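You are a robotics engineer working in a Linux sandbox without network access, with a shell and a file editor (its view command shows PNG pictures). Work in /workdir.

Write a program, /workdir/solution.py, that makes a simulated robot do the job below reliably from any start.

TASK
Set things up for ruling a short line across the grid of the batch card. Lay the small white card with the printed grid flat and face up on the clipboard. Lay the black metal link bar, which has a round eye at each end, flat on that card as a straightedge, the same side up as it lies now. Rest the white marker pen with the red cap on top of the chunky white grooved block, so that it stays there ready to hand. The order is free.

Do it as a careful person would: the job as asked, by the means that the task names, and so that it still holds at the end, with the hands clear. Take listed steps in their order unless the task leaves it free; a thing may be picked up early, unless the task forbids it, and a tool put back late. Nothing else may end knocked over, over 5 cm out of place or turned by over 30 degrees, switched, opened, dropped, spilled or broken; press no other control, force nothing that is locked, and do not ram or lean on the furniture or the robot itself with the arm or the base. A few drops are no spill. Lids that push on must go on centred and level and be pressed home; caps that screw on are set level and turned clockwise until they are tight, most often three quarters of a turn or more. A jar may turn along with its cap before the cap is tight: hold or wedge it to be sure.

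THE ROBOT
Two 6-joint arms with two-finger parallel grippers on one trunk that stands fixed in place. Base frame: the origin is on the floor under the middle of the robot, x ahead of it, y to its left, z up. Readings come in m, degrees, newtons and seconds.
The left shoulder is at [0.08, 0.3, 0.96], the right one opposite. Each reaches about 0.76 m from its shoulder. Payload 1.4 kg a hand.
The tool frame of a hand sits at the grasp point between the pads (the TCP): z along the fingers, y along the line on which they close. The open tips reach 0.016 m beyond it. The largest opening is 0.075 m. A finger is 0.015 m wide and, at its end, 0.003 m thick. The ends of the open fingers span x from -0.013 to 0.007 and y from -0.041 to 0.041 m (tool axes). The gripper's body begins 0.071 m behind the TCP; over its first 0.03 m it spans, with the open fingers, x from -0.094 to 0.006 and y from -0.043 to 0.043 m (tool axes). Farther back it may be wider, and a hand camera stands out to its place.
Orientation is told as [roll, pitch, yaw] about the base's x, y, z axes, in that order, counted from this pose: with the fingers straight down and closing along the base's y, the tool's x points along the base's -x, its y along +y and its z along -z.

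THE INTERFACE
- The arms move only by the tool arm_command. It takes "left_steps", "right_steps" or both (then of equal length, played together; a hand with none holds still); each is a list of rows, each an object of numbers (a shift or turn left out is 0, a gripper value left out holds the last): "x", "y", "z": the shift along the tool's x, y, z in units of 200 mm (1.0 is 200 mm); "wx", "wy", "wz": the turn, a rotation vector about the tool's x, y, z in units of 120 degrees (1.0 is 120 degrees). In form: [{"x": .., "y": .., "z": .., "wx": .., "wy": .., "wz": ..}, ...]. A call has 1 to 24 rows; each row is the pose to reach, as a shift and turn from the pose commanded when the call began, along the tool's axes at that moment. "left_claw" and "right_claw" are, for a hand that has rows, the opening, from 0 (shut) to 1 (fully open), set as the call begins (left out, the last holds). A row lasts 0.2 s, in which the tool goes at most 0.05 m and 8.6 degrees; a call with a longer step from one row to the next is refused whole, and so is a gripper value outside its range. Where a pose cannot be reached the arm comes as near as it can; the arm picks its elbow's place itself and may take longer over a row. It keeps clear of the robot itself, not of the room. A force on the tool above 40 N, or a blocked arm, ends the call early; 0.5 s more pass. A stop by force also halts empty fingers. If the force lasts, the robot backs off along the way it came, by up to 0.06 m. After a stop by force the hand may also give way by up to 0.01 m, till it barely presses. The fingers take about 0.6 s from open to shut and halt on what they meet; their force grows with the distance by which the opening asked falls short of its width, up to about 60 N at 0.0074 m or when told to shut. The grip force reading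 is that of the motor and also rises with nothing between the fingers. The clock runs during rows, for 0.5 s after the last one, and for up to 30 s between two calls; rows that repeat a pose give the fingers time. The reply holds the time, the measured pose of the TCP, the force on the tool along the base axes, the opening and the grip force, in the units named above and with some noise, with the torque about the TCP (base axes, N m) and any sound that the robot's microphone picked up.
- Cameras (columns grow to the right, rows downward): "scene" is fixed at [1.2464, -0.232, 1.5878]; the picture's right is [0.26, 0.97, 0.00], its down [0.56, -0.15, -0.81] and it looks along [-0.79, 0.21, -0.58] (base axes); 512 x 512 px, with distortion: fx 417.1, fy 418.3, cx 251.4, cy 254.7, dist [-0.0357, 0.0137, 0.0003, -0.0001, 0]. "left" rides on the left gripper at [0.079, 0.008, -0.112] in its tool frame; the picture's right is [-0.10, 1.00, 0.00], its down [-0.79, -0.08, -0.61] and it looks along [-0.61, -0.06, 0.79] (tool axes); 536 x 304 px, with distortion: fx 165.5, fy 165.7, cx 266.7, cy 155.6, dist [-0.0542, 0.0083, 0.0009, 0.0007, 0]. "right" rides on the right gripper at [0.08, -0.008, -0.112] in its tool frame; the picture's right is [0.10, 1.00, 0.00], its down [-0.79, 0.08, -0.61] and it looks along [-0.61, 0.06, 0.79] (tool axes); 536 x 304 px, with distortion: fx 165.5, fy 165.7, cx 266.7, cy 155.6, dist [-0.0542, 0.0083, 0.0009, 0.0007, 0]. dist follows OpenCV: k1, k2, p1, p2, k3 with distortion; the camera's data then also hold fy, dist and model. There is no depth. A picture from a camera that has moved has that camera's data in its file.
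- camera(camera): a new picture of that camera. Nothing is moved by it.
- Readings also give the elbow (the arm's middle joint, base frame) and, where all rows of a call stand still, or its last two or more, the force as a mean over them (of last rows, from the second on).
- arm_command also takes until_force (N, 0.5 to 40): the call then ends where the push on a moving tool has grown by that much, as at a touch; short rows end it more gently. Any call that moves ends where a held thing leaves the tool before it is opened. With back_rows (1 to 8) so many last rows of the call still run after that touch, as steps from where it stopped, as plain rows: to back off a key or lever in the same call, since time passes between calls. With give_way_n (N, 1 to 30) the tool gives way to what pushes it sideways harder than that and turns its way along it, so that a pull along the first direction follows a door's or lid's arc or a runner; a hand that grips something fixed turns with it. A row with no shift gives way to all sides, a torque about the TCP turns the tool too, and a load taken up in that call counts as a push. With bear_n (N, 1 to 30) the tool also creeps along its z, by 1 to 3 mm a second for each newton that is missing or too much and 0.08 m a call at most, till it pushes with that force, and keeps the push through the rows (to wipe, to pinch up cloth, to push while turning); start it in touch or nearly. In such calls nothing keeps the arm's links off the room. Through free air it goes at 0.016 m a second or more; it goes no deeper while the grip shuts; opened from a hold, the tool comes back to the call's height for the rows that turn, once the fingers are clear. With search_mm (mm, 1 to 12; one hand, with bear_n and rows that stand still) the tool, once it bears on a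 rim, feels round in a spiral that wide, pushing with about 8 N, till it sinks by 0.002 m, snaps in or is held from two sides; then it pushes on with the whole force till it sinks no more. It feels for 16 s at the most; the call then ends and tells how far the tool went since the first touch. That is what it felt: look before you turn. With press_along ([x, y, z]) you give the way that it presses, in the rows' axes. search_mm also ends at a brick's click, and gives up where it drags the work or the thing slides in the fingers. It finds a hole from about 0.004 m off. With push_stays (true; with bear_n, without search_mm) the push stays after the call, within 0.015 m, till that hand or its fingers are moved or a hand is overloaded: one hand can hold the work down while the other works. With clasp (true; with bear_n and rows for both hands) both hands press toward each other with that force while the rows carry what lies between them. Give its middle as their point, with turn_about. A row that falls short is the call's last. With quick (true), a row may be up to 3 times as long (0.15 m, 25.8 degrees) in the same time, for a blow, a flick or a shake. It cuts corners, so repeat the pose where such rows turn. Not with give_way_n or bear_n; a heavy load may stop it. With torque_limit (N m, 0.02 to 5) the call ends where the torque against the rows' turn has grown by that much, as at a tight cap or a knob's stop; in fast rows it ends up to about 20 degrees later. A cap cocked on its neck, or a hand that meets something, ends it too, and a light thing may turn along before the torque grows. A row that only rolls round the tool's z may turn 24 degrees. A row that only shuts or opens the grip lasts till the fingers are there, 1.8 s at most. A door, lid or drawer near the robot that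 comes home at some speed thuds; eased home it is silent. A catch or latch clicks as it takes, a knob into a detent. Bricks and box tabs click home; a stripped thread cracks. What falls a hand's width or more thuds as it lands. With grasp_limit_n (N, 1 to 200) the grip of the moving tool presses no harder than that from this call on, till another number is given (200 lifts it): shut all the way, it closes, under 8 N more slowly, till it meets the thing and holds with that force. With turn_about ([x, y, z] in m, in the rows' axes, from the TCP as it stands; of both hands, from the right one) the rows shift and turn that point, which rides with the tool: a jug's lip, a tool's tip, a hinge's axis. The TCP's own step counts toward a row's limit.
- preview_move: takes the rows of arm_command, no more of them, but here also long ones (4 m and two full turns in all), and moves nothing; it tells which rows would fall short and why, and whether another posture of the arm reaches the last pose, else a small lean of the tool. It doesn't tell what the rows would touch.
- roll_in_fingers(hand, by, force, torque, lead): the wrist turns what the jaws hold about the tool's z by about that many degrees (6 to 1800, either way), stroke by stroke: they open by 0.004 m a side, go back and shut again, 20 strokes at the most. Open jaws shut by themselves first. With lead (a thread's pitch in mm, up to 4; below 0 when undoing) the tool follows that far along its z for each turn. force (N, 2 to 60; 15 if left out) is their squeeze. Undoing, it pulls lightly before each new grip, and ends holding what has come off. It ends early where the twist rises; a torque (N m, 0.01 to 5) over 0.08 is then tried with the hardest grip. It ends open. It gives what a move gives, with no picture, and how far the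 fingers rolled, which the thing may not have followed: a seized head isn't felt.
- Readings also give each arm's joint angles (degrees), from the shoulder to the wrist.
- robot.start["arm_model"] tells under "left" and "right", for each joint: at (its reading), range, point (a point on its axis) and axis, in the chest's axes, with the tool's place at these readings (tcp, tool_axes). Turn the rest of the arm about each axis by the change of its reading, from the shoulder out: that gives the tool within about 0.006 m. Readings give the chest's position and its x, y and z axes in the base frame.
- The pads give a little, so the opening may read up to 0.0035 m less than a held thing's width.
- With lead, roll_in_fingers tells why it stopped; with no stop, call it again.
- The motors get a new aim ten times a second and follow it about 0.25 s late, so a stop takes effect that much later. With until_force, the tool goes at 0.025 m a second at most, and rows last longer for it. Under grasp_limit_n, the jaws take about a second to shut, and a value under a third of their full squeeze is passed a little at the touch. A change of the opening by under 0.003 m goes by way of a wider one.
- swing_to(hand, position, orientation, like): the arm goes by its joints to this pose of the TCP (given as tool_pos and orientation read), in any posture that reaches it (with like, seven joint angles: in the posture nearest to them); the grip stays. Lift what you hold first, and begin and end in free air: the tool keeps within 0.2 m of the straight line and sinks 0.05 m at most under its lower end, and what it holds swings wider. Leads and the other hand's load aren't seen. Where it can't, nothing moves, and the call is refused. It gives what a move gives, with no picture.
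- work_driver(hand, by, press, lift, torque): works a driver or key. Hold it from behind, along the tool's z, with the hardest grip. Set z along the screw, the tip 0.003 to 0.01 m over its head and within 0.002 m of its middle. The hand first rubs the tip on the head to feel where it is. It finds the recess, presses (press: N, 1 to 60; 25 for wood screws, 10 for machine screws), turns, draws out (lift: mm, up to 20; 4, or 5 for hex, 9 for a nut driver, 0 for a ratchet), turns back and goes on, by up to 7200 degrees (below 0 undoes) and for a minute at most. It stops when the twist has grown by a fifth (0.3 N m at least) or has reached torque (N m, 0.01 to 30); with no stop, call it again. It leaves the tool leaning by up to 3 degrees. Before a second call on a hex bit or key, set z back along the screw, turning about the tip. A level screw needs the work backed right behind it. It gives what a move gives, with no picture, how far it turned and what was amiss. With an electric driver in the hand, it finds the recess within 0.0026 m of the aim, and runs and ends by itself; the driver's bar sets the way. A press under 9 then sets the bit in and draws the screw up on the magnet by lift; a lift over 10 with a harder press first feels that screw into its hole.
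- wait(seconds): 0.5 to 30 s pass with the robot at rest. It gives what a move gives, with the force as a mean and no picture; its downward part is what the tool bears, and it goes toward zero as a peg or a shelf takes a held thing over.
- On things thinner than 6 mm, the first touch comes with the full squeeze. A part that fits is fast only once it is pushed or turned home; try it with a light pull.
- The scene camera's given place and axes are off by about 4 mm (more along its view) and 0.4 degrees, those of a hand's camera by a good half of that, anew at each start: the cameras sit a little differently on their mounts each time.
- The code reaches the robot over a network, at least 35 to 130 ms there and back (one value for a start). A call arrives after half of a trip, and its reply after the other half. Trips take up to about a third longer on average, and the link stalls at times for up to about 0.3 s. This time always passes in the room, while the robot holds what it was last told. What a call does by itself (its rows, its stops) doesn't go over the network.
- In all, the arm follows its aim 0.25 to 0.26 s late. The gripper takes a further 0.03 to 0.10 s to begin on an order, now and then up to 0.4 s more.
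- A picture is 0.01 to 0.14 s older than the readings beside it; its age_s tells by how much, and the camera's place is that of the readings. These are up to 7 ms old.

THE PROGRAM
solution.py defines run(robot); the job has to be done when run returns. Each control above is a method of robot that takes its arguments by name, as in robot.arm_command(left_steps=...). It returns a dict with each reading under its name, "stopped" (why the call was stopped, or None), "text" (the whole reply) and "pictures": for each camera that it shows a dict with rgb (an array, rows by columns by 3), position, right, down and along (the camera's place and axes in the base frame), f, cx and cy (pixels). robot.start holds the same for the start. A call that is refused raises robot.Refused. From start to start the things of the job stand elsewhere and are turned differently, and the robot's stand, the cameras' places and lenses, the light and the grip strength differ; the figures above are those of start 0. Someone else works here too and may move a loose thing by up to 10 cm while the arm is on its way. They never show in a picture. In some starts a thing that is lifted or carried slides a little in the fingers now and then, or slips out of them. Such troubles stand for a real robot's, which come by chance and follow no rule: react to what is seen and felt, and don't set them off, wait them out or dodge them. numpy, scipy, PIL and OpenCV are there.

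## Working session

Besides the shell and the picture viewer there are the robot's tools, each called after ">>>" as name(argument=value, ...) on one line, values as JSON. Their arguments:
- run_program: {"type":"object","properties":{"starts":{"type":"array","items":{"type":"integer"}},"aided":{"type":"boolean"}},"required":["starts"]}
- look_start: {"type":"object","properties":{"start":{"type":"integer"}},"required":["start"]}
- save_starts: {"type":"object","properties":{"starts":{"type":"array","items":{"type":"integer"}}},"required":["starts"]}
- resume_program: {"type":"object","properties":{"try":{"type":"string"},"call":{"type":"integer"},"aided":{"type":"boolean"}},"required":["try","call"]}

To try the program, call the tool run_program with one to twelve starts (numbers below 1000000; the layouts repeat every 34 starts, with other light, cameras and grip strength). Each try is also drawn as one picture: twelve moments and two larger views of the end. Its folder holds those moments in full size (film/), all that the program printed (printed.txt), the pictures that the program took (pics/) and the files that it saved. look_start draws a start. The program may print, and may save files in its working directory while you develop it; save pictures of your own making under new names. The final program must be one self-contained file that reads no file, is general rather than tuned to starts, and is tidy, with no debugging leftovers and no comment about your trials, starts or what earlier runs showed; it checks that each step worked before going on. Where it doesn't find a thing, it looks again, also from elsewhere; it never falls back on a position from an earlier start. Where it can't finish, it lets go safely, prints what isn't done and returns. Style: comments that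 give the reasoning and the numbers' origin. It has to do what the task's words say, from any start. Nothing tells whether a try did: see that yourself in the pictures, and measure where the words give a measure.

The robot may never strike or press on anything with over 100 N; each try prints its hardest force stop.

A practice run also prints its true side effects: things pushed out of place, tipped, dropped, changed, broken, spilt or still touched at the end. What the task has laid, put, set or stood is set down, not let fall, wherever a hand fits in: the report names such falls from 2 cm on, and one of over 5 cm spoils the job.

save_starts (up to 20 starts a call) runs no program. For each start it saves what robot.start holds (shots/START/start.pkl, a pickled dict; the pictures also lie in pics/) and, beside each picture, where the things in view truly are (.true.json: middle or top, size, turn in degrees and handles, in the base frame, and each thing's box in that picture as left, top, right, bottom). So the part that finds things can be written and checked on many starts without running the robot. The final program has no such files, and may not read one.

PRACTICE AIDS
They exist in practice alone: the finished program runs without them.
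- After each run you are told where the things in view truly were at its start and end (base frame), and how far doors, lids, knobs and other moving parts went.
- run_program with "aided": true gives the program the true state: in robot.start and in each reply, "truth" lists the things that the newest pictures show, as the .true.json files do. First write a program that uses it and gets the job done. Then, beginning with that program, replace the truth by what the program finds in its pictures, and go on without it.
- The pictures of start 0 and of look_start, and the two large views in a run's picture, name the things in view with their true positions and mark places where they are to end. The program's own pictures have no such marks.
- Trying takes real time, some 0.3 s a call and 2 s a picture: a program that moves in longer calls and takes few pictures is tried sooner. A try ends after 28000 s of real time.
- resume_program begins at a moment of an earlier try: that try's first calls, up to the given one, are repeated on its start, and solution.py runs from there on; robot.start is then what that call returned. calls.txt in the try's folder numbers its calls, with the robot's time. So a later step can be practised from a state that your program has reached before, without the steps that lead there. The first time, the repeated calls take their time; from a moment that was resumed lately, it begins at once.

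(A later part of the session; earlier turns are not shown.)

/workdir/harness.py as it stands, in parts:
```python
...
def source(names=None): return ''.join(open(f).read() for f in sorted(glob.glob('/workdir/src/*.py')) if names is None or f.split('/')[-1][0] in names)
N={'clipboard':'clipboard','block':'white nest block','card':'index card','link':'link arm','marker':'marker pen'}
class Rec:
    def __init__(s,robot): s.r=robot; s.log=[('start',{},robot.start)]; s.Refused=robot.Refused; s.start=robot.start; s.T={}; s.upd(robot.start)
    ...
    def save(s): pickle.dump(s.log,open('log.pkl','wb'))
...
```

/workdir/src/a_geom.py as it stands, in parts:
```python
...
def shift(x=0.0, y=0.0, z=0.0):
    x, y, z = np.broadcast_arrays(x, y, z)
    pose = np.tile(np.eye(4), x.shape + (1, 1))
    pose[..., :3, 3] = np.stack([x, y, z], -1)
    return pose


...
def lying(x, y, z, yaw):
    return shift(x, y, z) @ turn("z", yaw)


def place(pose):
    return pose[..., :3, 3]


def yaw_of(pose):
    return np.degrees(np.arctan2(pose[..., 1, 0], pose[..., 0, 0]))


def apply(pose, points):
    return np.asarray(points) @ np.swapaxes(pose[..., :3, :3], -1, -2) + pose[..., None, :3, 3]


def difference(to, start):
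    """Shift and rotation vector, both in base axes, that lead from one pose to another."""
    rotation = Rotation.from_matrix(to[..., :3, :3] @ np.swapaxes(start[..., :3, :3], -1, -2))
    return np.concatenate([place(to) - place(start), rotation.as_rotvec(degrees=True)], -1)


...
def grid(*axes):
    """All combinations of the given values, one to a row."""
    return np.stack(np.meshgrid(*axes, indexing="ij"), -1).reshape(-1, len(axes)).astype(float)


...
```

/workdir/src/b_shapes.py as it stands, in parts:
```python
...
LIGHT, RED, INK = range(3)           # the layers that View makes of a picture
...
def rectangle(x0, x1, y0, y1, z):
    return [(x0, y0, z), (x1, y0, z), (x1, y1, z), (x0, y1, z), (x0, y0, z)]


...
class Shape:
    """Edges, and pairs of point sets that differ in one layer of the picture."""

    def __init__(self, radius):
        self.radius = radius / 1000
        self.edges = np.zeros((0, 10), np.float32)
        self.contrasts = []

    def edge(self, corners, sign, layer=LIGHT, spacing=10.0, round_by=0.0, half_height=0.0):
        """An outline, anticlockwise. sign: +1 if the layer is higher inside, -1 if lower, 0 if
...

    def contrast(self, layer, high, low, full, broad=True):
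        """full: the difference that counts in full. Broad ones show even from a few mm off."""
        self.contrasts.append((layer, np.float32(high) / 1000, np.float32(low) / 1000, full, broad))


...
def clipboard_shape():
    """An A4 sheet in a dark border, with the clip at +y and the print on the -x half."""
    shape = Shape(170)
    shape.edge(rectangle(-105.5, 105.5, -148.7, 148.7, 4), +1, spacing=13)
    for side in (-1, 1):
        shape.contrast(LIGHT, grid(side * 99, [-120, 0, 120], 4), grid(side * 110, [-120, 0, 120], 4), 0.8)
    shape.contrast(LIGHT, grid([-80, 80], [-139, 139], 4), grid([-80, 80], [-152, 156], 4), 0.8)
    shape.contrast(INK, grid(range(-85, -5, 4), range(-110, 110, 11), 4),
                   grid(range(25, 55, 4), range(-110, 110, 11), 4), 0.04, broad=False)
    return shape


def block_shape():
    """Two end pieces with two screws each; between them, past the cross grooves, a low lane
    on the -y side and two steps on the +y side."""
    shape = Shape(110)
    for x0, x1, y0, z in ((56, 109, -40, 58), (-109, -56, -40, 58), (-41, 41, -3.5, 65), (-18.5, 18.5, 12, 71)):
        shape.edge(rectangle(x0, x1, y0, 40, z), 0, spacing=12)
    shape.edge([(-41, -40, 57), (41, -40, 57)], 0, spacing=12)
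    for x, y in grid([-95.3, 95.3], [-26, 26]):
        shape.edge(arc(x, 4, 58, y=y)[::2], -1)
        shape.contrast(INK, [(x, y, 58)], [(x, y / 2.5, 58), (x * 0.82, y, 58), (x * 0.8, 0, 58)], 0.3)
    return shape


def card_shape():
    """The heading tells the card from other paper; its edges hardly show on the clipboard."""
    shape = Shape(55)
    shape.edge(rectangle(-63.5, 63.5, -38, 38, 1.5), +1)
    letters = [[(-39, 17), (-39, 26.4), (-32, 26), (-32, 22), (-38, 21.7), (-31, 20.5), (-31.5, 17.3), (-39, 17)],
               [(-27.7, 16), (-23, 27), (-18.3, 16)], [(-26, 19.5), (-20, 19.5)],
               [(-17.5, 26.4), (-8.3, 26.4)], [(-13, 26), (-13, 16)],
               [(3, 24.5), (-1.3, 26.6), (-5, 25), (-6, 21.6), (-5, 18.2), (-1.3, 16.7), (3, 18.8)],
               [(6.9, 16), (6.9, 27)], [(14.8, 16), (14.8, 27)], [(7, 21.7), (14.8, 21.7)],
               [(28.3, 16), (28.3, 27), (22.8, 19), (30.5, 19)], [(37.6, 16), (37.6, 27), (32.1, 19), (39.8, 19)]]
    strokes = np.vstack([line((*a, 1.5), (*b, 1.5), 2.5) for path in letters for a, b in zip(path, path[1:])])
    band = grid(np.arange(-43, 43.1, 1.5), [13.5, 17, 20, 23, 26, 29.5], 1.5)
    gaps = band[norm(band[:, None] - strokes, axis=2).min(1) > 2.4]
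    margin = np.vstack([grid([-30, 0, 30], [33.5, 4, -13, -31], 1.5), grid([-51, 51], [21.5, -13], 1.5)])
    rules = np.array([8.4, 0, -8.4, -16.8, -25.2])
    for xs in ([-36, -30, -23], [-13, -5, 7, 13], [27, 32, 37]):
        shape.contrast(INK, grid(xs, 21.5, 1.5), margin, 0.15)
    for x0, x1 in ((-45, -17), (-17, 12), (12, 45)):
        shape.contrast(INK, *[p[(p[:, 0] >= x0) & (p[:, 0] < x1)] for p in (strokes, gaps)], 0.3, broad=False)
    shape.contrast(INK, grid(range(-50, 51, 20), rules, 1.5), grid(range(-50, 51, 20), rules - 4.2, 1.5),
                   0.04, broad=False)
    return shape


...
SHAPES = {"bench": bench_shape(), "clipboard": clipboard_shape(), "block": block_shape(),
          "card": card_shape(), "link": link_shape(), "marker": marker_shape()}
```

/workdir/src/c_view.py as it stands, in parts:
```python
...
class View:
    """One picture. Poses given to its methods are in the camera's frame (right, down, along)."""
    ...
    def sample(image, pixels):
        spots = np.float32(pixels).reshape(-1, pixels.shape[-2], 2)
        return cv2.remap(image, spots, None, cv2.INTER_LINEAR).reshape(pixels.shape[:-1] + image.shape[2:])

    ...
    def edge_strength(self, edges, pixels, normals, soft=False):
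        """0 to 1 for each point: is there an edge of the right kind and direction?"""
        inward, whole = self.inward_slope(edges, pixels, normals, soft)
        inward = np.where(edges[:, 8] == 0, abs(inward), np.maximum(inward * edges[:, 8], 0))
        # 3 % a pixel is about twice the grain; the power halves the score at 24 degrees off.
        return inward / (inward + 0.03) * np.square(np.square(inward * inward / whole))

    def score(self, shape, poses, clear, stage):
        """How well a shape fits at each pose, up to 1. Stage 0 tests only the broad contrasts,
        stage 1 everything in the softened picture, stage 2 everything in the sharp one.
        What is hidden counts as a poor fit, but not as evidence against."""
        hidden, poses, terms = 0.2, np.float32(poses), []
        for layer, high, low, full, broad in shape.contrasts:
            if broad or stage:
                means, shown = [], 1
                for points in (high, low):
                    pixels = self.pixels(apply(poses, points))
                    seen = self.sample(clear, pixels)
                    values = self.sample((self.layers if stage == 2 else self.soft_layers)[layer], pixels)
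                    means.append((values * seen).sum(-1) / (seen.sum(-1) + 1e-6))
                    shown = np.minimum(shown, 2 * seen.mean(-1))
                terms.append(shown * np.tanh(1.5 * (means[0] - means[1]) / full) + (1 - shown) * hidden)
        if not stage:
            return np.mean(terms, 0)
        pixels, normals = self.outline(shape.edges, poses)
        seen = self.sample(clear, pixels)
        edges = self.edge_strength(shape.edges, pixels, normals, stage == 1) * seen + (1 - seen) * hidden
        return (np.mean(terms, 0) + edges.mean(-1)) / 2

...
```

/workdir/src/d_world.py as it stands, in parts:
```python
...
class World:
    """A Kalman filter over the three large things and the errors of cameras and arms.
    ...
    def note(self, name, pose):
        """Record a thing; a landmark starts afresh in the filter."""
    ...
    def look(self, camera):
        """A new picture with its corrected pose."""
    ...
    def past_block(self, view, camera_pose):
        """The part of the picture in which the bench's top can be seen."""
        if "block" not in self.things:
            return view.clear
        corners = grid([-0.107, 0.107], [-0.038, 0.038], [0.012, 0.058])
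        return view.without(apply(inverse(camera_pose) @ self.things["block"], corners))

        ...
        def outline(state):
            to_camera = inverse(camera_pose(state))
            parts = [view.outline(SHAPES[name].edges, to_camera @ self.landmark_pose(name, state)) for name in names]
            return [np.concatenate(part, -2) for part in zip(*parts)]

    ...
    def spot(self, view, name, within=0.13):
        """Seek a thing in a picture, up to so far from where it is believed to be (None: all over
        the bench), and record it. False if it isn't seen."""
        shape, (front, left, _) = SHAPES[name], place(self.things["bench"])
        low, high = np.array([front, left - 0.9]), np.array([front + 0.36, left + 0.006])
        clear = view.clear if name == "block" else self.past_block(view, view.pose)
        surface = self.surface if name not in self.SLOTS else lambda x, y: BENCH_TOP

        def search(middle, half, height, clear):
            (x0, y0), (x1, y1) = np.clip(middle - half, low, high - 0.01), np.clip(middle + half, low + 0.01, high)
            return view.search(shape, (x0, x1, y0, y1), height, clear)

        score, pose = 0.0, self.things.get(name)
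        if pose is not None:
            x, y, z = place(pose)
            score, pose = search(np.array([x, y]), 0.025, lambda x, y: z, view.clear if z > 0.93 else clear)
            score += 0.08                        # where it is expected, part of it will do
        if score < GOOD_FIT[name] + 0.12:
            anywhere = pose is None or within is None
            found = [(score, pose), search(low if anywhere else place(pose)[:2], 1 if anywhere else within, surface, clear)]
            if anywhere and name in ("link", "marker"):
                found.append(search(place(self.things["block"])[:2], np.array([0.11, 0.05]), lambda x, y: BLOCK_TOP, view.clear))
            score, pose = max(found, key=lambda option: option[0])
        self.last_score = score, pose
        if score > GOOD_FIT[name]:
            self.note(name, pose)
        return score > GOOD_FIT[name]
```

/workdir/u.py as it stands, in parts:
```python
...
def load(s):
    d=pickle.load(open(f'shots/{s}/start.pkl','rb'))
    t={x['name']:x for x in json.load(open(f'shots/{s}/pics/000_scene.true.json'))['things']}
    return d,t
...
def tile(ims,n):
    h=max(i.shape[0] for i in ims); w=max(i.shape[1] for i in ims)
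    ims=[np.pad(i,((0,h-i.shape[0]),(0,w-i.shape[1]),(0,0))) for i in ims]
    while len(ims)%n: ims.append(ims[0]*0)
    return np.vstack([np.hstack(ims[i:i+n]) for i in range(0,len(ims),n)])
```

```bash
cd /workdir && head -150 $(ls -d runs/* | tail -1)/out.txt | sed 's/  */ /g; s/\[ /[/g'
```

```text
 [1] 2s survey/move n8 [300.5 330.3 1009.8] lead [-0.5 -0.3 0.2] 0.4 F [3 0 3] w 75.3 0.1 
 [2] 5s survey/move n11 [302.5 -332.4 1009.6] lead [-2.5 2.4 0.4] 0.5 F [4 -2 4] w 75.1 0.1 
 [3] look scene fit 0.00 [0. 0. 0. 0. 0. 0.]
 spot block ok 0.81 [588.5 155. 900. ] 0 err [-6.5 1. ] 0 tilt 0 z 0.935
 spot clipboard ok 0.83 [579.5 -67.5 900. ] -177 err [-6.5 -4.5] -179 tilt 0 z 0.91
 [4] look scene fit 0.61 [-0.5 0.1 1.1 0. -0.1 -0. ]
 spot card ok 0.59 [762.4 -310.9 900. ] -61 err [250.4 92.1] -19 tilt 0 z 0.901
 spot link ok 0.83 [598.4 344.6 900. ] 5 err [-6.6 1.6] 1 tilt 0 z 0.907
 spot marker ok 0.82 [606.4 267.1 900. ] 172 err [-8.6 1.1] -1 tilt 0 z 0.909
 [5] 21s look_at/travel/move n17 [495. -243.7 1002.4] lead [0.6 0.9 -2.4] 0.6 F [2 -1 2] w 75.1 0.1 
 [6] look right fit 0.59 [-2. -0.3 -1.5 0. -0.2 0. ]
 [7] 27s look_at/travel/move n18 [555.5 -241.8 995.2] lead [0.1 -1. 4.8] 0.9 F [4 1 1] w 75.1 0.0 
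 [8] look right fit 0.59 [-1.4 0. 0.2 -0.1 0.1 0. ]
 [10] 36s look_at/travel/move n33 [555.3 -263.7 1002.8] lead [0.3 0.9 -2.8] 0.6 F [-5 0 -2] w 75.1 0.1 
 [11] look right fit 0.62 [-2. 0.6 0. 0. 0.1 0. ]
 [12] 42s look_at/travel/move n20 [679.8 -309.9 1001.1] lead [2.5 -0.9 -1.2] 0.4 F [-4 -1 -1] w 75.1 0.0 
 [13] look right fit 0.63 [-2. 1. -0.2 -0.2 0.2 0. ]
 spot card NO 0.52 [687.4 -197.4 904. ] 109 err [175.4 205.6] 151 tilt 0 z 0.901
 [14] 48s look_at/travel/move n21 [721.8 -308.4 1005.4] lead [0.6 -2.4 -5.4] 0.8 F [1 0 2] w 75.1 0.2 
 [15] look right fit 0.38 [-2.1 1. -0.6 0. 0.1 -0.1]
 spot card ok 0.63 [800.9 -248.4 900. ] -65 err [288.9 154.6] -23 tilt 0 z 0.901
 [16] 55s slide_card/travel/move n21 [706.7 -220. 950.3] lead [2.2 0.7 -6.3] 0.5 F [-2 -1 0] w 2.1 0.2 
 [17] look right fit 0.72 [-0.6 -0.3 -1.2 0.1 -0. -0. ]
 spot card NO 0.55 [673.9 -232.9 900. ] 7 err [161.9 170.1] 49 tilt 0 z 0.901
 [18] 58s look_at/travel/move n6 [665.8 -227.9 1025.7] lead [-4.6 -0.5 4.4] 0.3 F [7 2 2] w 74.7 0.0 
 [19] look right fit 0.67 [-1.6 2.3 1.9 -0.4 0.3 -0.4]
 spot card NO 0.53 [692.9 -204.4 904. ] 113 err [180.9 198.6] 155 tilt 0 z 0.901
 [20] 64s look_at/travel/move n21 [720.8 -246.6 1005.7] lead [0.1 -1.7 -5.8] 0.8 F [1 1 2] w 74.7 0.1 
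 [21] look right fit 0.48 [0.2 0.4 0.2 -0. 0. -0. ]
 spot card ok 0.66 [799.9 -249.9 900. ] -67 err [287.9 153.1] -25 tilt 0 z 0.901
 [22] 70s slide_card/travel/move n20 [709.1 -220.9 947.2] lead [0.4 2.1 -3.1] 0.5 F [-13 -2 -3] w 2.2 0.1 
 [23] look right fit 0.72 [-0.7 -0.6 -0.9 0.2 -0.1 0.1]
 spot card NO 0.52 [690.4 -196.9 904. ] 112 err [178.4 206.1] 154 tilt 0 z 0.901
 [24] 73s look_at/travel/move n6 [661.7 -228.7 1021.3] lead [-1.7 -1.1 8.7] 0.6 F [1 0 0] w 75.1 0.1 
 [25] look right fit 0.63 [-0.5 1.9 0.8 -0.1 0.1 -0.1]
 spot card NO 0.54 [674.9 -167.9 904. ] -85 err [162.9 235.1] -43 tilt 0 z 0.901
 [26] 80s look_at/travel/move n21 [718.7 -247.8 1007.3] lead [1.2 -2. -7.3] 0.7 F [-10 1 -2] w 75.1 0.1 
 [27] look right fit 0.46 [0.4 -0. 0.5 0. -0. -0. ]
 spot card ok 0.66 [798.9 -245.4 900. ] -68 err [286.9 157.6] -26 tilt 0 z 0.901
 [28] 86s slide_card/travel/move n20 [708.5 -216.8 949.7] lead [0.5 2.6 -5.6] 0.3 F [-3 0 1] w 1.4 0.1 
 [29] look right fit 0.73 [-0.5 -0.7 -0.7 0.1 -0.1 0. ]
 spot card NO 0.54 [673.9 -233.9 900. ] 7 err [161.9 169.1] 49 tilt 0 z 0.901
 [30] 89s look_at/travel/move n7 [660.7 -225.6 1024.3] lead [-1.8 0.2 5.7] 0.5 F [7 2 2] w 74.9 0.1 
 [31] look right fit 0.65 [-0.4 2. 1.2 -0.2 0.2 -0.2]
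 spot card NO 0.51 [688.4 -196.4 904. ] 108 err [176.4 206.6] 150 tilt 0 z 0.901
 [32] 95s look_at/travel/move n21 [718.4 -243.6 1009.2] lead [0.5 -1.8 -9.2] 0.9 F [2 0 2] w 74.9 0.1 
 [33] look right fit 0.53 [0.5 0.3 0.3 -0. 0. -0. ]
 spot card ok 0.65 [808.4 -267.9 900. ] -65 err [296.4 135.1] -23 tilt 0 z 0.901
 [34] 101s slide_card/travel/move n20 [712.2 -239.4 948.6] lead [0.5 2. -4.5] 0.7 F [-4 0 0] w 1.9 0.1 
 [35] look right fit 0.68 [-1. -1.3 -0.1 0.1 -0.1 0.1]
 spot card NO 0.52 [682.9 -177.4 904. ] 105 err [170.9 225.6] 147 tilt 0 z 0.901
 [36] 104s look_at/travel/move n6 [671.2 -246.5 1022. ] lead [-2.8 -1.5 8. ] 0.5 F [6 0 1] w 75.1 0.0 
 [37] look right fit 0.62 [-0.2 1. 0.2 0. -0. 0. ]
 spot card NO 0.53 [693.9 -204.9 904. ] 113 err [181.9 198.1] 155 tilt 0 z 0.901
 [38] 109s look_at/travel/move n21 [728.2 -265.9 1000.9] lead [0.2 -1.9 -0.9] 0.6 F [-7 0 -3] w 75.1 0.0 
 [39] look right fit 0.41 [0.3 -0.1 0.3 -0. -0. 0. ]
 spot card ok 0.68 [805.9 -256.9 900. ] -65 err [293.9 146.1] -23 tilt 0 z 0.901
 [40] 115s slide_card/travel/move n20 [707.5 -229.6 955.4] lead [2.7 2.3 -11.3] 0.7 F [-14 -2 -2] w 1.4 0.0 
 [41] look right fit 0.71 [-0.6 -1.4 -0.2 0.1 -0.1 0.1]
 spot card NO 0.53 [673.9 -148.4 904. ] -84 err [161.9 254.6] -42 tilt 0 z 0.901
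 [42] 117s look_at/travel/move n6 [668.3 -238. 1022.5] lead [-2.4 1.1 7.5] 0.7 F [6 1 -1] w 75.1 0.0 
 [43] look right fit 0.62 [-0.1 0.5 -0.3 0. -0. 0. ]
 spot card NO 0.55 [677.9 -173.4 904. ] -89 err [165.9 229.6] -47 tilt 0 z 0.901
 [44] 123s look_at/travel/move n21 [725.8 -256. 1009.4] lead [0.2 -0.9 -9.4] 0.7 F [-3 1 1] w 75.1 0.0 
 [45] look right fit 0.44 [0.1 -0.4 0.9 0.1 0.1 0. ]
 spot card ok 0.65 [804.4 -257.4 900. ] -66 err [292.4 145.6] -24 tilt 0 z 0.901
 [46] 128s slide_card/travel/move n20 [709.5 -230.1 953.5] lead [1.4 3. -9.5] 0.7 F [0 -1 1] w 2.3 0.0 
 [47] look right fit 0.72 [-0.6 -1.2 -0.3 0. -0. 0.1]
 spot card NO 0.54 [674.9 -233.4 900. ] 7 err [162.9 169.6] 49 tilt 0 z 0.901
 [48] 130s look_at/travel/move n6 [666.8 -238.2 1026.4] lead [-2.4 0.8 3.6] 0.5 F [7 2 2] w 74.9 0.0 
 [49] look right fit 0.70 [-1.1 2.4 2.4 -0.5 0.3 -0.3]
 spot card NO 0.55 [675.4 -166.9 904. ] -85 err [163.4 236.1] -43 tilt 0 z 0.901
 [50] 136s look_at/travel/move n21 [723.8 -255.4 1007.6] lead [0.5 -1.9 -7.6] 0.6 F [2 1 0] w 74.9 0.1 
 [51] look right fit 0.45 [0.5 0.5 0.4 -0. 0. -0. ]
 spot card ok 0.66 [807.9 -261.4 900. ] -64 err [295.9 141.6] -22 tilt 0 z 0.901
 [52] 141s slide_card/travel/move n20 [711.3 -234.9 951. ] lead [0.2 2.8 -6.9] 0.6 F [-1 1 1] w 2.2 0.1 
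 [53] look right fit 0.69 [-1.1 -1.2 -0.5 0.1 -0.1 0.1]
 spot card NO 0.53 [677.4 -172.9 904. ] -86 err [165.4 230.1] -44 tilt 0 z 0.901
 [54] 144s look_at/travel/move n6 [669.4 -241.2 1021.6] lead [-1.5 -0.2 8.4] 0.4 F [3 1 -1] w 74.8 0.1 
 [55] look right fit 0.61 [-0.1 0.9 0.5 -0.1 0. -0.1]
 spot card NO 0.56 [676.9 -172.4 904. ] -85 err [164.9 230.6] -43 tilt 0 z 0.901
 [56] 149s look_at/travel/move n21 [727.9 -259.8 1008.4] lead [-0. -1.6 -8.4] 0.6 F [2 0 1] w 74.8 0.1 
 [57] look right fit 0.44 [0.7 0.1 0.1 0. -0. 0. ]
 spot card ok 0.65 [803.9 -253.4 900. ] -67 err [291.9 149.6] -25 tilt 0 z 0.901
 [58] 155s slide_card/travel/move n20 [709.5 -224.5 954.8] lead [1.6 1.9 -10.8] 1.0 F [2 0 0] w 1.6 0.1 
 [59] look right fit 0.71 [-0.5 -1.1 -0.6 0.1 -0.1 0.1]
 spot card NO 0.54 [674.4 -232.9 900. ] 4 err [162.4 170.1] 46 tilt 0 z 0.901
 [60] 157s look_at/travel/move n6 [666.6 -233.3 1022.5] lead [-2.7 -0.1 7.5] 0.5 F [-1 0 0] w 74.6 0.0 
 [61] look right fit 0.61 [0.3 1. -0.3 0. -0.1 0. ]
 spot card NO 0.55 [676.4 -167.9 904. ] -85 err [164.4 235.1] -43 tilt 0 z 0.901
 [62] 163s look_at/travel/move n21 [723.4 -250.3 1004.7] lead [0.5 -3.1 -4.8] 0.7 F [-1 1 1] w 74.6 0.1 
 [63] look right fit 0.48 [0.1 0.2 0. 0. -0. -0. ]
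 spot card ok 0.67 [804.4 -252.4 900. ] -66 err [292.4 150.6] -24 tilt 0 z 0.901
 [64] 168s slide_card/travel/move n20 [708.3 -224.5 947.3] lead [1.1 2.1 -3.2] 0.5 F [4 1 2] w 3.0 0.0 
 [65] look right fit 0.72 [-0.9 -1.4 -0.6 0.1 -0. 0. ]
 spot card NO 0.54 [680.4 -158.9 904. ] 103 err [168.4 244.1] 145 tilt 0 z 0.901
 [66] 171s look_at/travel/move n7 [667.1 -232.6 1023. ] lead [-2.6 0.2 7. ] 0.6 F [5 0 1] w 75.0 0.0 
 [67] look right fit 0.60 [-0.3 0.4 -0.1 0.1 -0. 0. ]
 spot card NO 0.55 [675.4 -167.9 904. ] -86 err [163.4 235.1] -44 tilt 0 z 0.901
 [68] 176s look_at/travel/move n21 [722.6 -251.1 1009.1] lead [1.8 -1.2 -9.2] 0.7 F [-5 0 -1] w 75.0 0.1 
 [69] look right fit 0.47 [0.1 -0. 0.1 0. -0. 0. ]
 spot card ok 0.68 [810.4 -267.4 900. ] -65 err [298.4 135.6] -23 tilt 0 z 0.901
 [70] 182s slide_card/travel/move n20 [712. -239.9 953.9] lead [0.3 2.4 -9.8] 0.8 F [-3 -1 0] w 2.0 0.0 
 [71] look right fit 0.68 [0. -0.9 -0.5 0.1 -0.1 0. ]
 spot card NO 0.54 [673.9 -148.9 904. ] -84 err [161.9 254.1] -42 tilt 0 z 0.901
 [72] 184s look_at/travel/move n5 [670.4 -246.3 1022.4] lead [0.1 -1.1 7.5] 0.5 F [0 0 0] w 75.0 0.2 
 [73] look right fit 0.65 [0.2 1.3 0.5 -0.1 0.1 -0.1]
 spot card NO 0.55 [676.4 -167.9 904. ] -84 err [164.4 235.1] -42 tilt 0 z 0.901
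 [74] 189s look_at/travel/move n21 [728.7 -268.1 1003.7] lead [1.7 0.7 -3.7] 0.2 F [-10 0 -2] w 75.0 0.0 
 [75] look right fit 0.42 [0.4 -0.1 -0.2 0. -0. 0. ]
 spot card ok 0.65 [804.4 -252.9 900. ] -66 err [292.4 150.1] -24 tilt 0 z 0.901
 [76] 195s slide_card/travel/move n20 [710. -222.9 954.4] lead [-0.7 0.1 -10.3] 1.0 F [-3 -2 1] w 2.0 0.1 
 [77] look right fit 0.73 [-0.1 -1. -0.4 0.1 -0.1 0. ]
 spot card NO 0.54 [674.9 -233.4 900. ] 7 err [162.9 169.6] 49 tilt 0 z 0.901
 [78] 197s look_at/travel/move n6 [665.7 -232.2 1020.7] lead [-1.2 -0.7 9.3] 0.8 F [1 0 -2] w 74.5 0.1 
 [79] look right fit 0.63 [0.5 1. -0.6 -0. -0. -0. ]
 spot card NO 0.53 [693.4 -206.9 904. ] 111 err [181.4 196.1] 153 tilt 0 z 0.901
 [80] 203s look_at/travel/move n21 [723.7 -251.5 1005.4] lead [0.7 -1.4 -5.4] 0.4 F [-10 1 -1] w 74.5 0.0 
 [81] look right fit 0.46 [0. -0.1 0.1 0. -0. 0. ]
 spot card ok 0.67 [802.9 -250.9 900. ] -67 err [290.9 152.1] -25 tilt 0 z 0.901
 [82] 208s slide_card/travel/move n20 [710.2 -221.8 947.7] lead [-0.1 1.5 -3.6] 0.7 F [8 1 1] w 2.1 0.1 
 [83] look right fit 0.71 [-0.2 -1.2 -0.5 0.1 -0.1 0.1]
 spot card NO 0.53 [677.4 -234.4 900. ] 9 err [165.4 168.6] 51 tilt 0 z 0.901
 [84] 211s look_at/travel/move n6 [664.7 -230.4 1023.8] lead [-1.8 -0.5 6.2] 0.4 F [11 1 4] w 75.0 0.0 
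 [85] look right fit 0.63 [0.3 0.4 -0.3 0. -0. 0. ]
 spot card NO 0.55 [676.9 -173.9 904. ] -85 err [164.9 229.1] -43 tilt 0 z 0.901
 [86] 216s look_at/travel/move n21 [722.9 -250.2 1007.8] lead [0. -0.6 -7.8] 0.8 F [2 1 2] w 75.0 0.1 
 [87] look right fit 0.47 [-0. -0. 0. 0. -0. -0.]
 spot card ok 0.67 [803.9 -253.9 900. ] -67 err [291.9 149.1] -25 tilt 0 z 0.901
 [88] 222s slide_card/travel/move n20 [710.4 -224.3 948. ] lead [0.8 1.2 -3.9] 0.4 F [6 0 2] w 3.2 0.1 
 [89] look right fit 0.71 [-0.8 -1.2 -0. 0. -0. 0.1]
 spot card NO 0.53 [675.4 -233.9 900. ] 6 err [163.4 169.1] 48 tilt 0 z 0.901
 [90] 224s look_at/travel/move n6 [666.3 -234.1 1023.5] lead [-2.3 0.2 6.4] 0.4 F [8 2 2] w 74.7 0.0 
 [91] look right fit 0.65 [-0.5 1.8 1.1 -0.2 0.1 -0.1]
 spot card NO 0.55 [676.4 -159.4 904. ] -83 err [164.4 243.6] -41 tilt 0 z 0.901
 [92] 230s look_at/travel/move n21 [723.3 -252.1 1007.8] lead [0.6 -1.7 -7.8] 0.5 F [-6 1 -1] w 74.7 0.0 
 [93] look right fit 0.47 [0.2 0.1 0.2 -0. 0. -0. ]
 spot card ok 0.66 [802.9 -251.4 900. ] -66 err [290.9 151.6] -24 tilt 0 z 0.901
 [94] 235s slide_card/travel/move n20 [707.6 -224.9 954.8] lead [2.2 3.7 -10.7] 0.6 F [-10 -2 -2] w 3.3 0.0 
 [95] look right fit 0.71 [-0.7 -1.1 0.3 0. -0. 0. ]
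 spot card NO 0.56 [675.9 -233.9 900. ] 7 err [163.9 169.1] 49 tilt 0 z 0.901
Traceback (most recent call last):
 File "/workdir/harness.py", line 46, in main
 try: G['real_run'](r)
 ~~~~~~~~~~~~~^^^
 File "all.py", line 1195, in run
 lay_card(right)
 ~~~~~~~~^^^^^^^
 File "all.py", line 1016, in lay_card
 raise NotDone("the card does not lie flat on the clipboard")
```

```bash
cd /workdir && wc -l src/*.py | tail -1; cat > mkds.py <<'E'
from harness import *
exec(source('abcd'))
from u import load
class R:
    def camera(s,camera): return s.r
D=[]
def init(d,T):
    r=R(); r.start=r.r=d; w=World(r); o=np.array(T['red tag']['centre'][:2])-[.493,-.095]+[.5,.407]; w.note('bench',lying(*o,.9,0))
    for n in('clipboard','block'): w.note(n,lying(*T[N[n]]['centre'][:2],.9,T[N[n]]['yaw'])@shift(0,-.0075*(n=='clipboard')))
    w.spread[:9,:9]*=.02; return r,w
def add(tag,cam,pic,v,w,T): D.append(dict(tag=tag,cam=cam,pic=pic,pose=v.pose,clear=v.clear>0,things=dict(w.things),T=T))
for s in range(40):
    d,T=load(s); r,w=init(d,T); add(f's{s}','scene',d['pictures']['scene'],w.look('scene'),w,T)
for s in(2,4,11,21):
    L=pickle.load(open(f'runs/005_start{s}/log.pkl','rb')); T={t['name']:t for t in L[0][2]['truth']}; r,w=init(L[0][2],T)
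    for i,(n,k,rep) in enumerate(L):
        if n=='camera' and k['camera']!='scene': r.r=rep; add(f'{s}.{i}',k['camera'],rep['pictures'][k['camera']],w.look(k['camera']),w,T)
pickle.dump(D,open('v/ds0.pkl','wb'))
E
cat > bench.py <<'E'
import os; os.environ['OMP_NUM_THREADS']=os.environ['OPENBLAS_NUM_THREADS']='1'
from harness import *
exec(source('abcd')); cv2.setNumThreads(1)
from multiprocessing import Pool
D=[d for f in sys.argv[1].split(',') for d in pickle.load(open(f'v/{f}.pkl','rb'))]
def one(a):
    i,n=a; d=D[i]; v=View(d['pic']); v.pose=d['pose']; v.clear=np.float32(d['clear']); w=World.__new__(World); w.things={k:d['things'][k] for k in('bench','clipboard','block')}; w.note=lambda *a:0
    t=d['T'].get(N[n]); vis=0; P=lying(0,0,0,0); st=0
    if t:
        z=t['foot_top_z'][0] if n not in w.SLOTS else .9; P=lying(*t['centre'][:2],z,t.get('yaw',0)); cl=v.clear if n=='block' or z>.93 else w.past_block(v,v.pose)
        vis=v.sample(cl,v.outline(SHAPES[n].edges,inverse(v.pose)@P)[0]).mean()
        if n in w.SLOTS: del w.things[n]
        x,y,_=place(P); st,p=v.search(SHAPES[n],(x-.009,x+.01,y-.009,y+.01),lambda x,y:z,cl,[yaw_of(P)]); e=difference(p,P)
    w.spot(v,n,None); sg,p=w.last_score; e=difference(p,P); hit=norm(e[:2])<.025 and abs(e[5])<10
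    return d['tag'],vis,st,sg,hit,(place(inverse(w.things['bench'])@p)[:2]*1000).round().astype(int),norm(e[:2])<.06
with Pool(2) as pool:
  for n in sys.argv[2:]:
    I=[i for i,d in enumerate(D) if d['cam']=='scene' or (n=='card' and (d['cam']=='right' or i%2)) or (n in('link','marker') and d['cam']=='left') or (n in('block','clipboard') and i%4==0)]
    R=pool.map(one,[(i,n) for i in I]); V=[r for r in R if r[1]>.85]
    print(n,len(R),'visible',len(V),'true pct',np.percentile([r[2] for r in V],[0,5,25,50]).round(2).tolist(),'lowest',[r[0] for r in sorted(V,key=lambda r:r[2])[:4]])
    print('   missed',[f'{r[0]}:{r[2]:.2f}/{r[3]:.2f}' for r in V if not r[4]][:12])
    print('   false',[f"{r[0]}:{r[3]:.2f}{'near' if r[6] else r[5]}" for r in sorted([r for r in R if not r[4]],key=lambda r:-r[3])[:7]],flush=True)
E
python - <<'E'
s=open('/workdir/src/c_view.py').read()
old=s[s.index("        hidden, poses, terms"):s.index("    def search")]
new='''        hidden, poses, terms = 0.25, np.float32(poses), []
        for layer, high, low, full, ratio, broad in shape.contrasts:
            if broad or stage:
                means, shown = [], 1
                for points in (high, low):
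                    pixels = self.pixels(apply(poses, points))
                    seen = self.sample(clear, pixels)
                    values = self.sample((self.layers if stage == 2 else self.soft_layers)[layer], pixels)
                    means.append((values * seen).sum(-1) / (seen.sum(-1) + 1e-6))
                    shown = np.minimum(shown, 2 * seen.mean(-1))
                terms.append(shown * np.tanh(1.5 * (means[0] - ratio * means[1]) / full) + (1 - shown) * hidden)
        # A geometric mean, so that one failed test outweighs several passed by chance.
        contrast = np.exp(np.log(np.maximum(terms, 0) + 0.1 + 0.07 * np.minimum(terms, 0)).mean(0)) - 0.1
        if not stage:
            return contrast
        pixels, normals = self.outline(shape.edges, poses)
        seen = self.sample(clear, pixels)
        edges = self.edge_strength(shape.edges, pixels, normals, stage == 1) * seen + (1 - seen) * hidden
        return shape.edge_share * edges.mean(-1) + (1 - shape.edge_share) * contrast

'''
open('/workdir/src/c_view.py','w').write(s.replace(old,new))
s=open('/workdir/src/b_shapes.py').read()
s=s.replace("def __init__(self, radius):\n        self.radius = radius / 1000","def __init__(self, radius, edge_share=0.5):\n        self.radius, self.edge_share = radius / 1000, edge_share")
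s=s.replace('''full, broad=True):
        """full: the difference that counts in full. Broad ones show even from a few mm off."""''','''full, ratio=1, broad=True):
        """The layer is higher at the high points than ratio times at the low ones; full is the
        difference that counts in full. Broad contrasts show even from a few mm off."""''').replace("full, broad))","full, ratio, broad))")
s=s.replace("margin, 0.15)","margin, 0.08, ratio=2.5)").replace('''    shape = Shape(55)
    shape.edge(rectangle(-63.5''','''    shape = Shape(55, edge_share=0.3)
    shape.edge(rectangle(-63.5''').replace("(x * 0.8, 0, 58)], 0.3)","(x * 0.8, 0, 58)], 0.2, ratio=2)").replace("for p in (strokes, gaps)], 0.3,","for p in (strokes, gaps)], 0.2,")
s=s.replace('''    shape.contrast(INK, grid(range(-85, -5, 4), range(-110, 110, 11), 4),
                   grid(range(25, 55, 4), range(-110, 110, 11), 4), 0.04, broad=False)''','''    print_, title = grid(range(-85, -25, 6), range(-110, 110, 11), 4), grid(range(-85, 5, 4), [98, 102, 106], 4)
    shape.contrast(INK, print_, grid(range(15, 50, 6), range(-110, 110, 11), 4), 0.04, broad=False)
    shape.contrast(INK, grid(range(-45, 46, 6), range(120, 141, 5), 8), grid(range(-45, 46, 6), range(-138, -119, 5), 4),
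                   0.1, broad=False)''').replace("print_, title = grid(range(-85, -25, 6), range(-110, 110, 11), 4), grid(range(-85, 5, 4), [98, 102, 106], 4)","rows = range(-110, 110, 11)").replace("print_, grid(range(15, 50, 6), range(-110, 110, 11), 4)","grid(range(-85, -25, 6), rows, 4), grid(range(15, 50, 6), rows, 4)")
open('/workdir/src/b_shapes.py','w').write(s)
s=open('/workdir/src/d_world.py').read()
s=s.replace("np.array([front + 0.36, left + 0.006])","np.array([front + 0.33, left + 0.006])")
open('/workdir/src/d_world.py','w').write(s)
E
export OMP_NUM_THREADS=1; python mkds.py; time python bench.py ds0 card link marker block clipboard
```

```text
 1201 total
card 102 visible 69 true pct [0.25, 0.5, 0.72, 0.81] lowest ['s6', '21.23', '4.23', '2.26']
   missed ['s1:0.76/0.70', 's5:0.80/0.68', 's6:0.25/0.76', 's7:0.65/0.74', 's8:0.81/0.75', 's9:0.72/0.71', 's10:0.78/0.74', 's11:0.74/0.71', 's12:0.72/0.73', 's13:0.79/0.77', 's14:0.83/0.69', 's15:0.67/0.77']
   false ['s13:0.77[ 108 -307]', 's15:0.77[ 110 -307]', '2.43:0.76[   5 -407]', 's6:0.76[ 124 -306]', '11.8:0.75[ 139 -308]', 's17:0.75[ 146 -307]', 's25:0.75[ 111 -307]']
link 84 visible 57 true pct [0.59, 0.62, 0.78, 0.81] lowest ['s36', '2.20', '2.5', '2.35']
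   missed ['s14:0.72/0.74', '2.5:0.62/0.63', '2.11:0.70/0.64', '2.20:0.59/0.65', '2.35:0.62/0.65']
   false ['s3:0.84[ 169 -133]', 's14:0.74near', '21.32:0.72[  46 -151]', '2.32:0.71[ 120 -294]', '4.32:0.70[  45 -142]', '21.23:0.69[  39 -811]', '11.32:0.69[ 143 -292]']
marker 84 visible 49 true pct [0.78, 0.78, 0.82, 0.83] lowest ['11.35', '11.5', 's2', 's33']
   missed []
   false ['s4:0.78near', '11.8:0.61near', 's30:0.59[ 147 -171]', '21.26:0.58[   7 -478]', '21.23:0.58[   7 -488]', '4.23:0.56[   4 -397]', '4.32:0.55[   5 -490]']
block 61 visible 44 true pct [0.48, 0.62, 0.8, 0.82] lowest ['s27', '11.23', 's16', '21.20']
   missed ['s16:0.62/0.60', 's27:0.48/0.61', '11.23:0.57/0.62']
   false ['11.49:0.66[ 273 -638]', '21.8:0.65[  17 -602]', '2.5:0.65[ 74 -83]', '21.32:0.65[ 144 -591]', '11.35:0.64[ 71 -80]', '4.26:0.63[ 142 -301]', '11.61:0.62[  62 -468]']
clipboard 61 visible 35 true pct [0.58, 0.68, 0.86, 0.88] lowest ['21.32', '11.23', '11.11', '11.61']
   missed ['11.23:0.66/0.52', '11.61:0.76/0.54', '21.32:0.58/0.52']
   false ['2.5:0.61near', '21.58:0.58near', '4.26:0.56[  75 -428]', '2.29:0.55[  90 -486]', '21.8:0.55near', '11.61:0.54near', '2.55:0.54[ 136 -712]']
real	4m9.708s
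user	7m55.125s
sys	0m3.010s
```

```bash
cd /workdir && cat > show.py <<'E'
import os; os.environ['OMP_NUM_THREADS']=os.environ['OPENBLAS_NUM_THREADS']='1'
from harness import *
exec(source('abcd'))
from u import save,tile
D={d['tag']:d for f in sys.argv[1].split(',') for d in pickle.load(open(f'v/{f}.pkl','rb'))}; ims=[]
for a in sys.argv[2:]:
    n,tag=a.split(':'); d=D[tag]; v=View(d['pic']); v.pose=d['pose']; v.clear=np.float32(d['clear']); w=World.__new__(World); w.things={k:d['things'][k] for k in('bench','clipboard','block') if k!=n}; w.note=lambda *a:0
    w.spot(v,n,None); sg,p=w.last_score; uv=v.outline(SHAPES[n].edges,inverse(v.pose)@p)[0]; c=uv.mean(0); k=3 if d['cam']=='scene' else 1.5
    M=np.array([[k,0,160-k*c[0]],[0,k,130-k*c[1]]]); im=cv2.warpAffine(np.asarray(d['pic']['rgb']),M,(320,260),flags=cv2.INTER_CUBIC)
    for q in uv: cv2.circle(im,tuple(np.int32(M@[*q,1]).tolist()),1,(0,255,0),-1)
    cv2.putText(im,f'{a} {sg:.2f}',(3,14),0,.5,(255,255,0),1); ims.append(im)
save('v/a.png',tile(ims,5))
E
python show.py ds0 card:s13 card:s17 card:2.43 card:11.8 link:s3 link:s14 link:21.32 link:2.32 link:2.5 link:s36 marker:s4 block:s16 block:s27 block:21.8 block:2.5
```

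```text
(no output)
```

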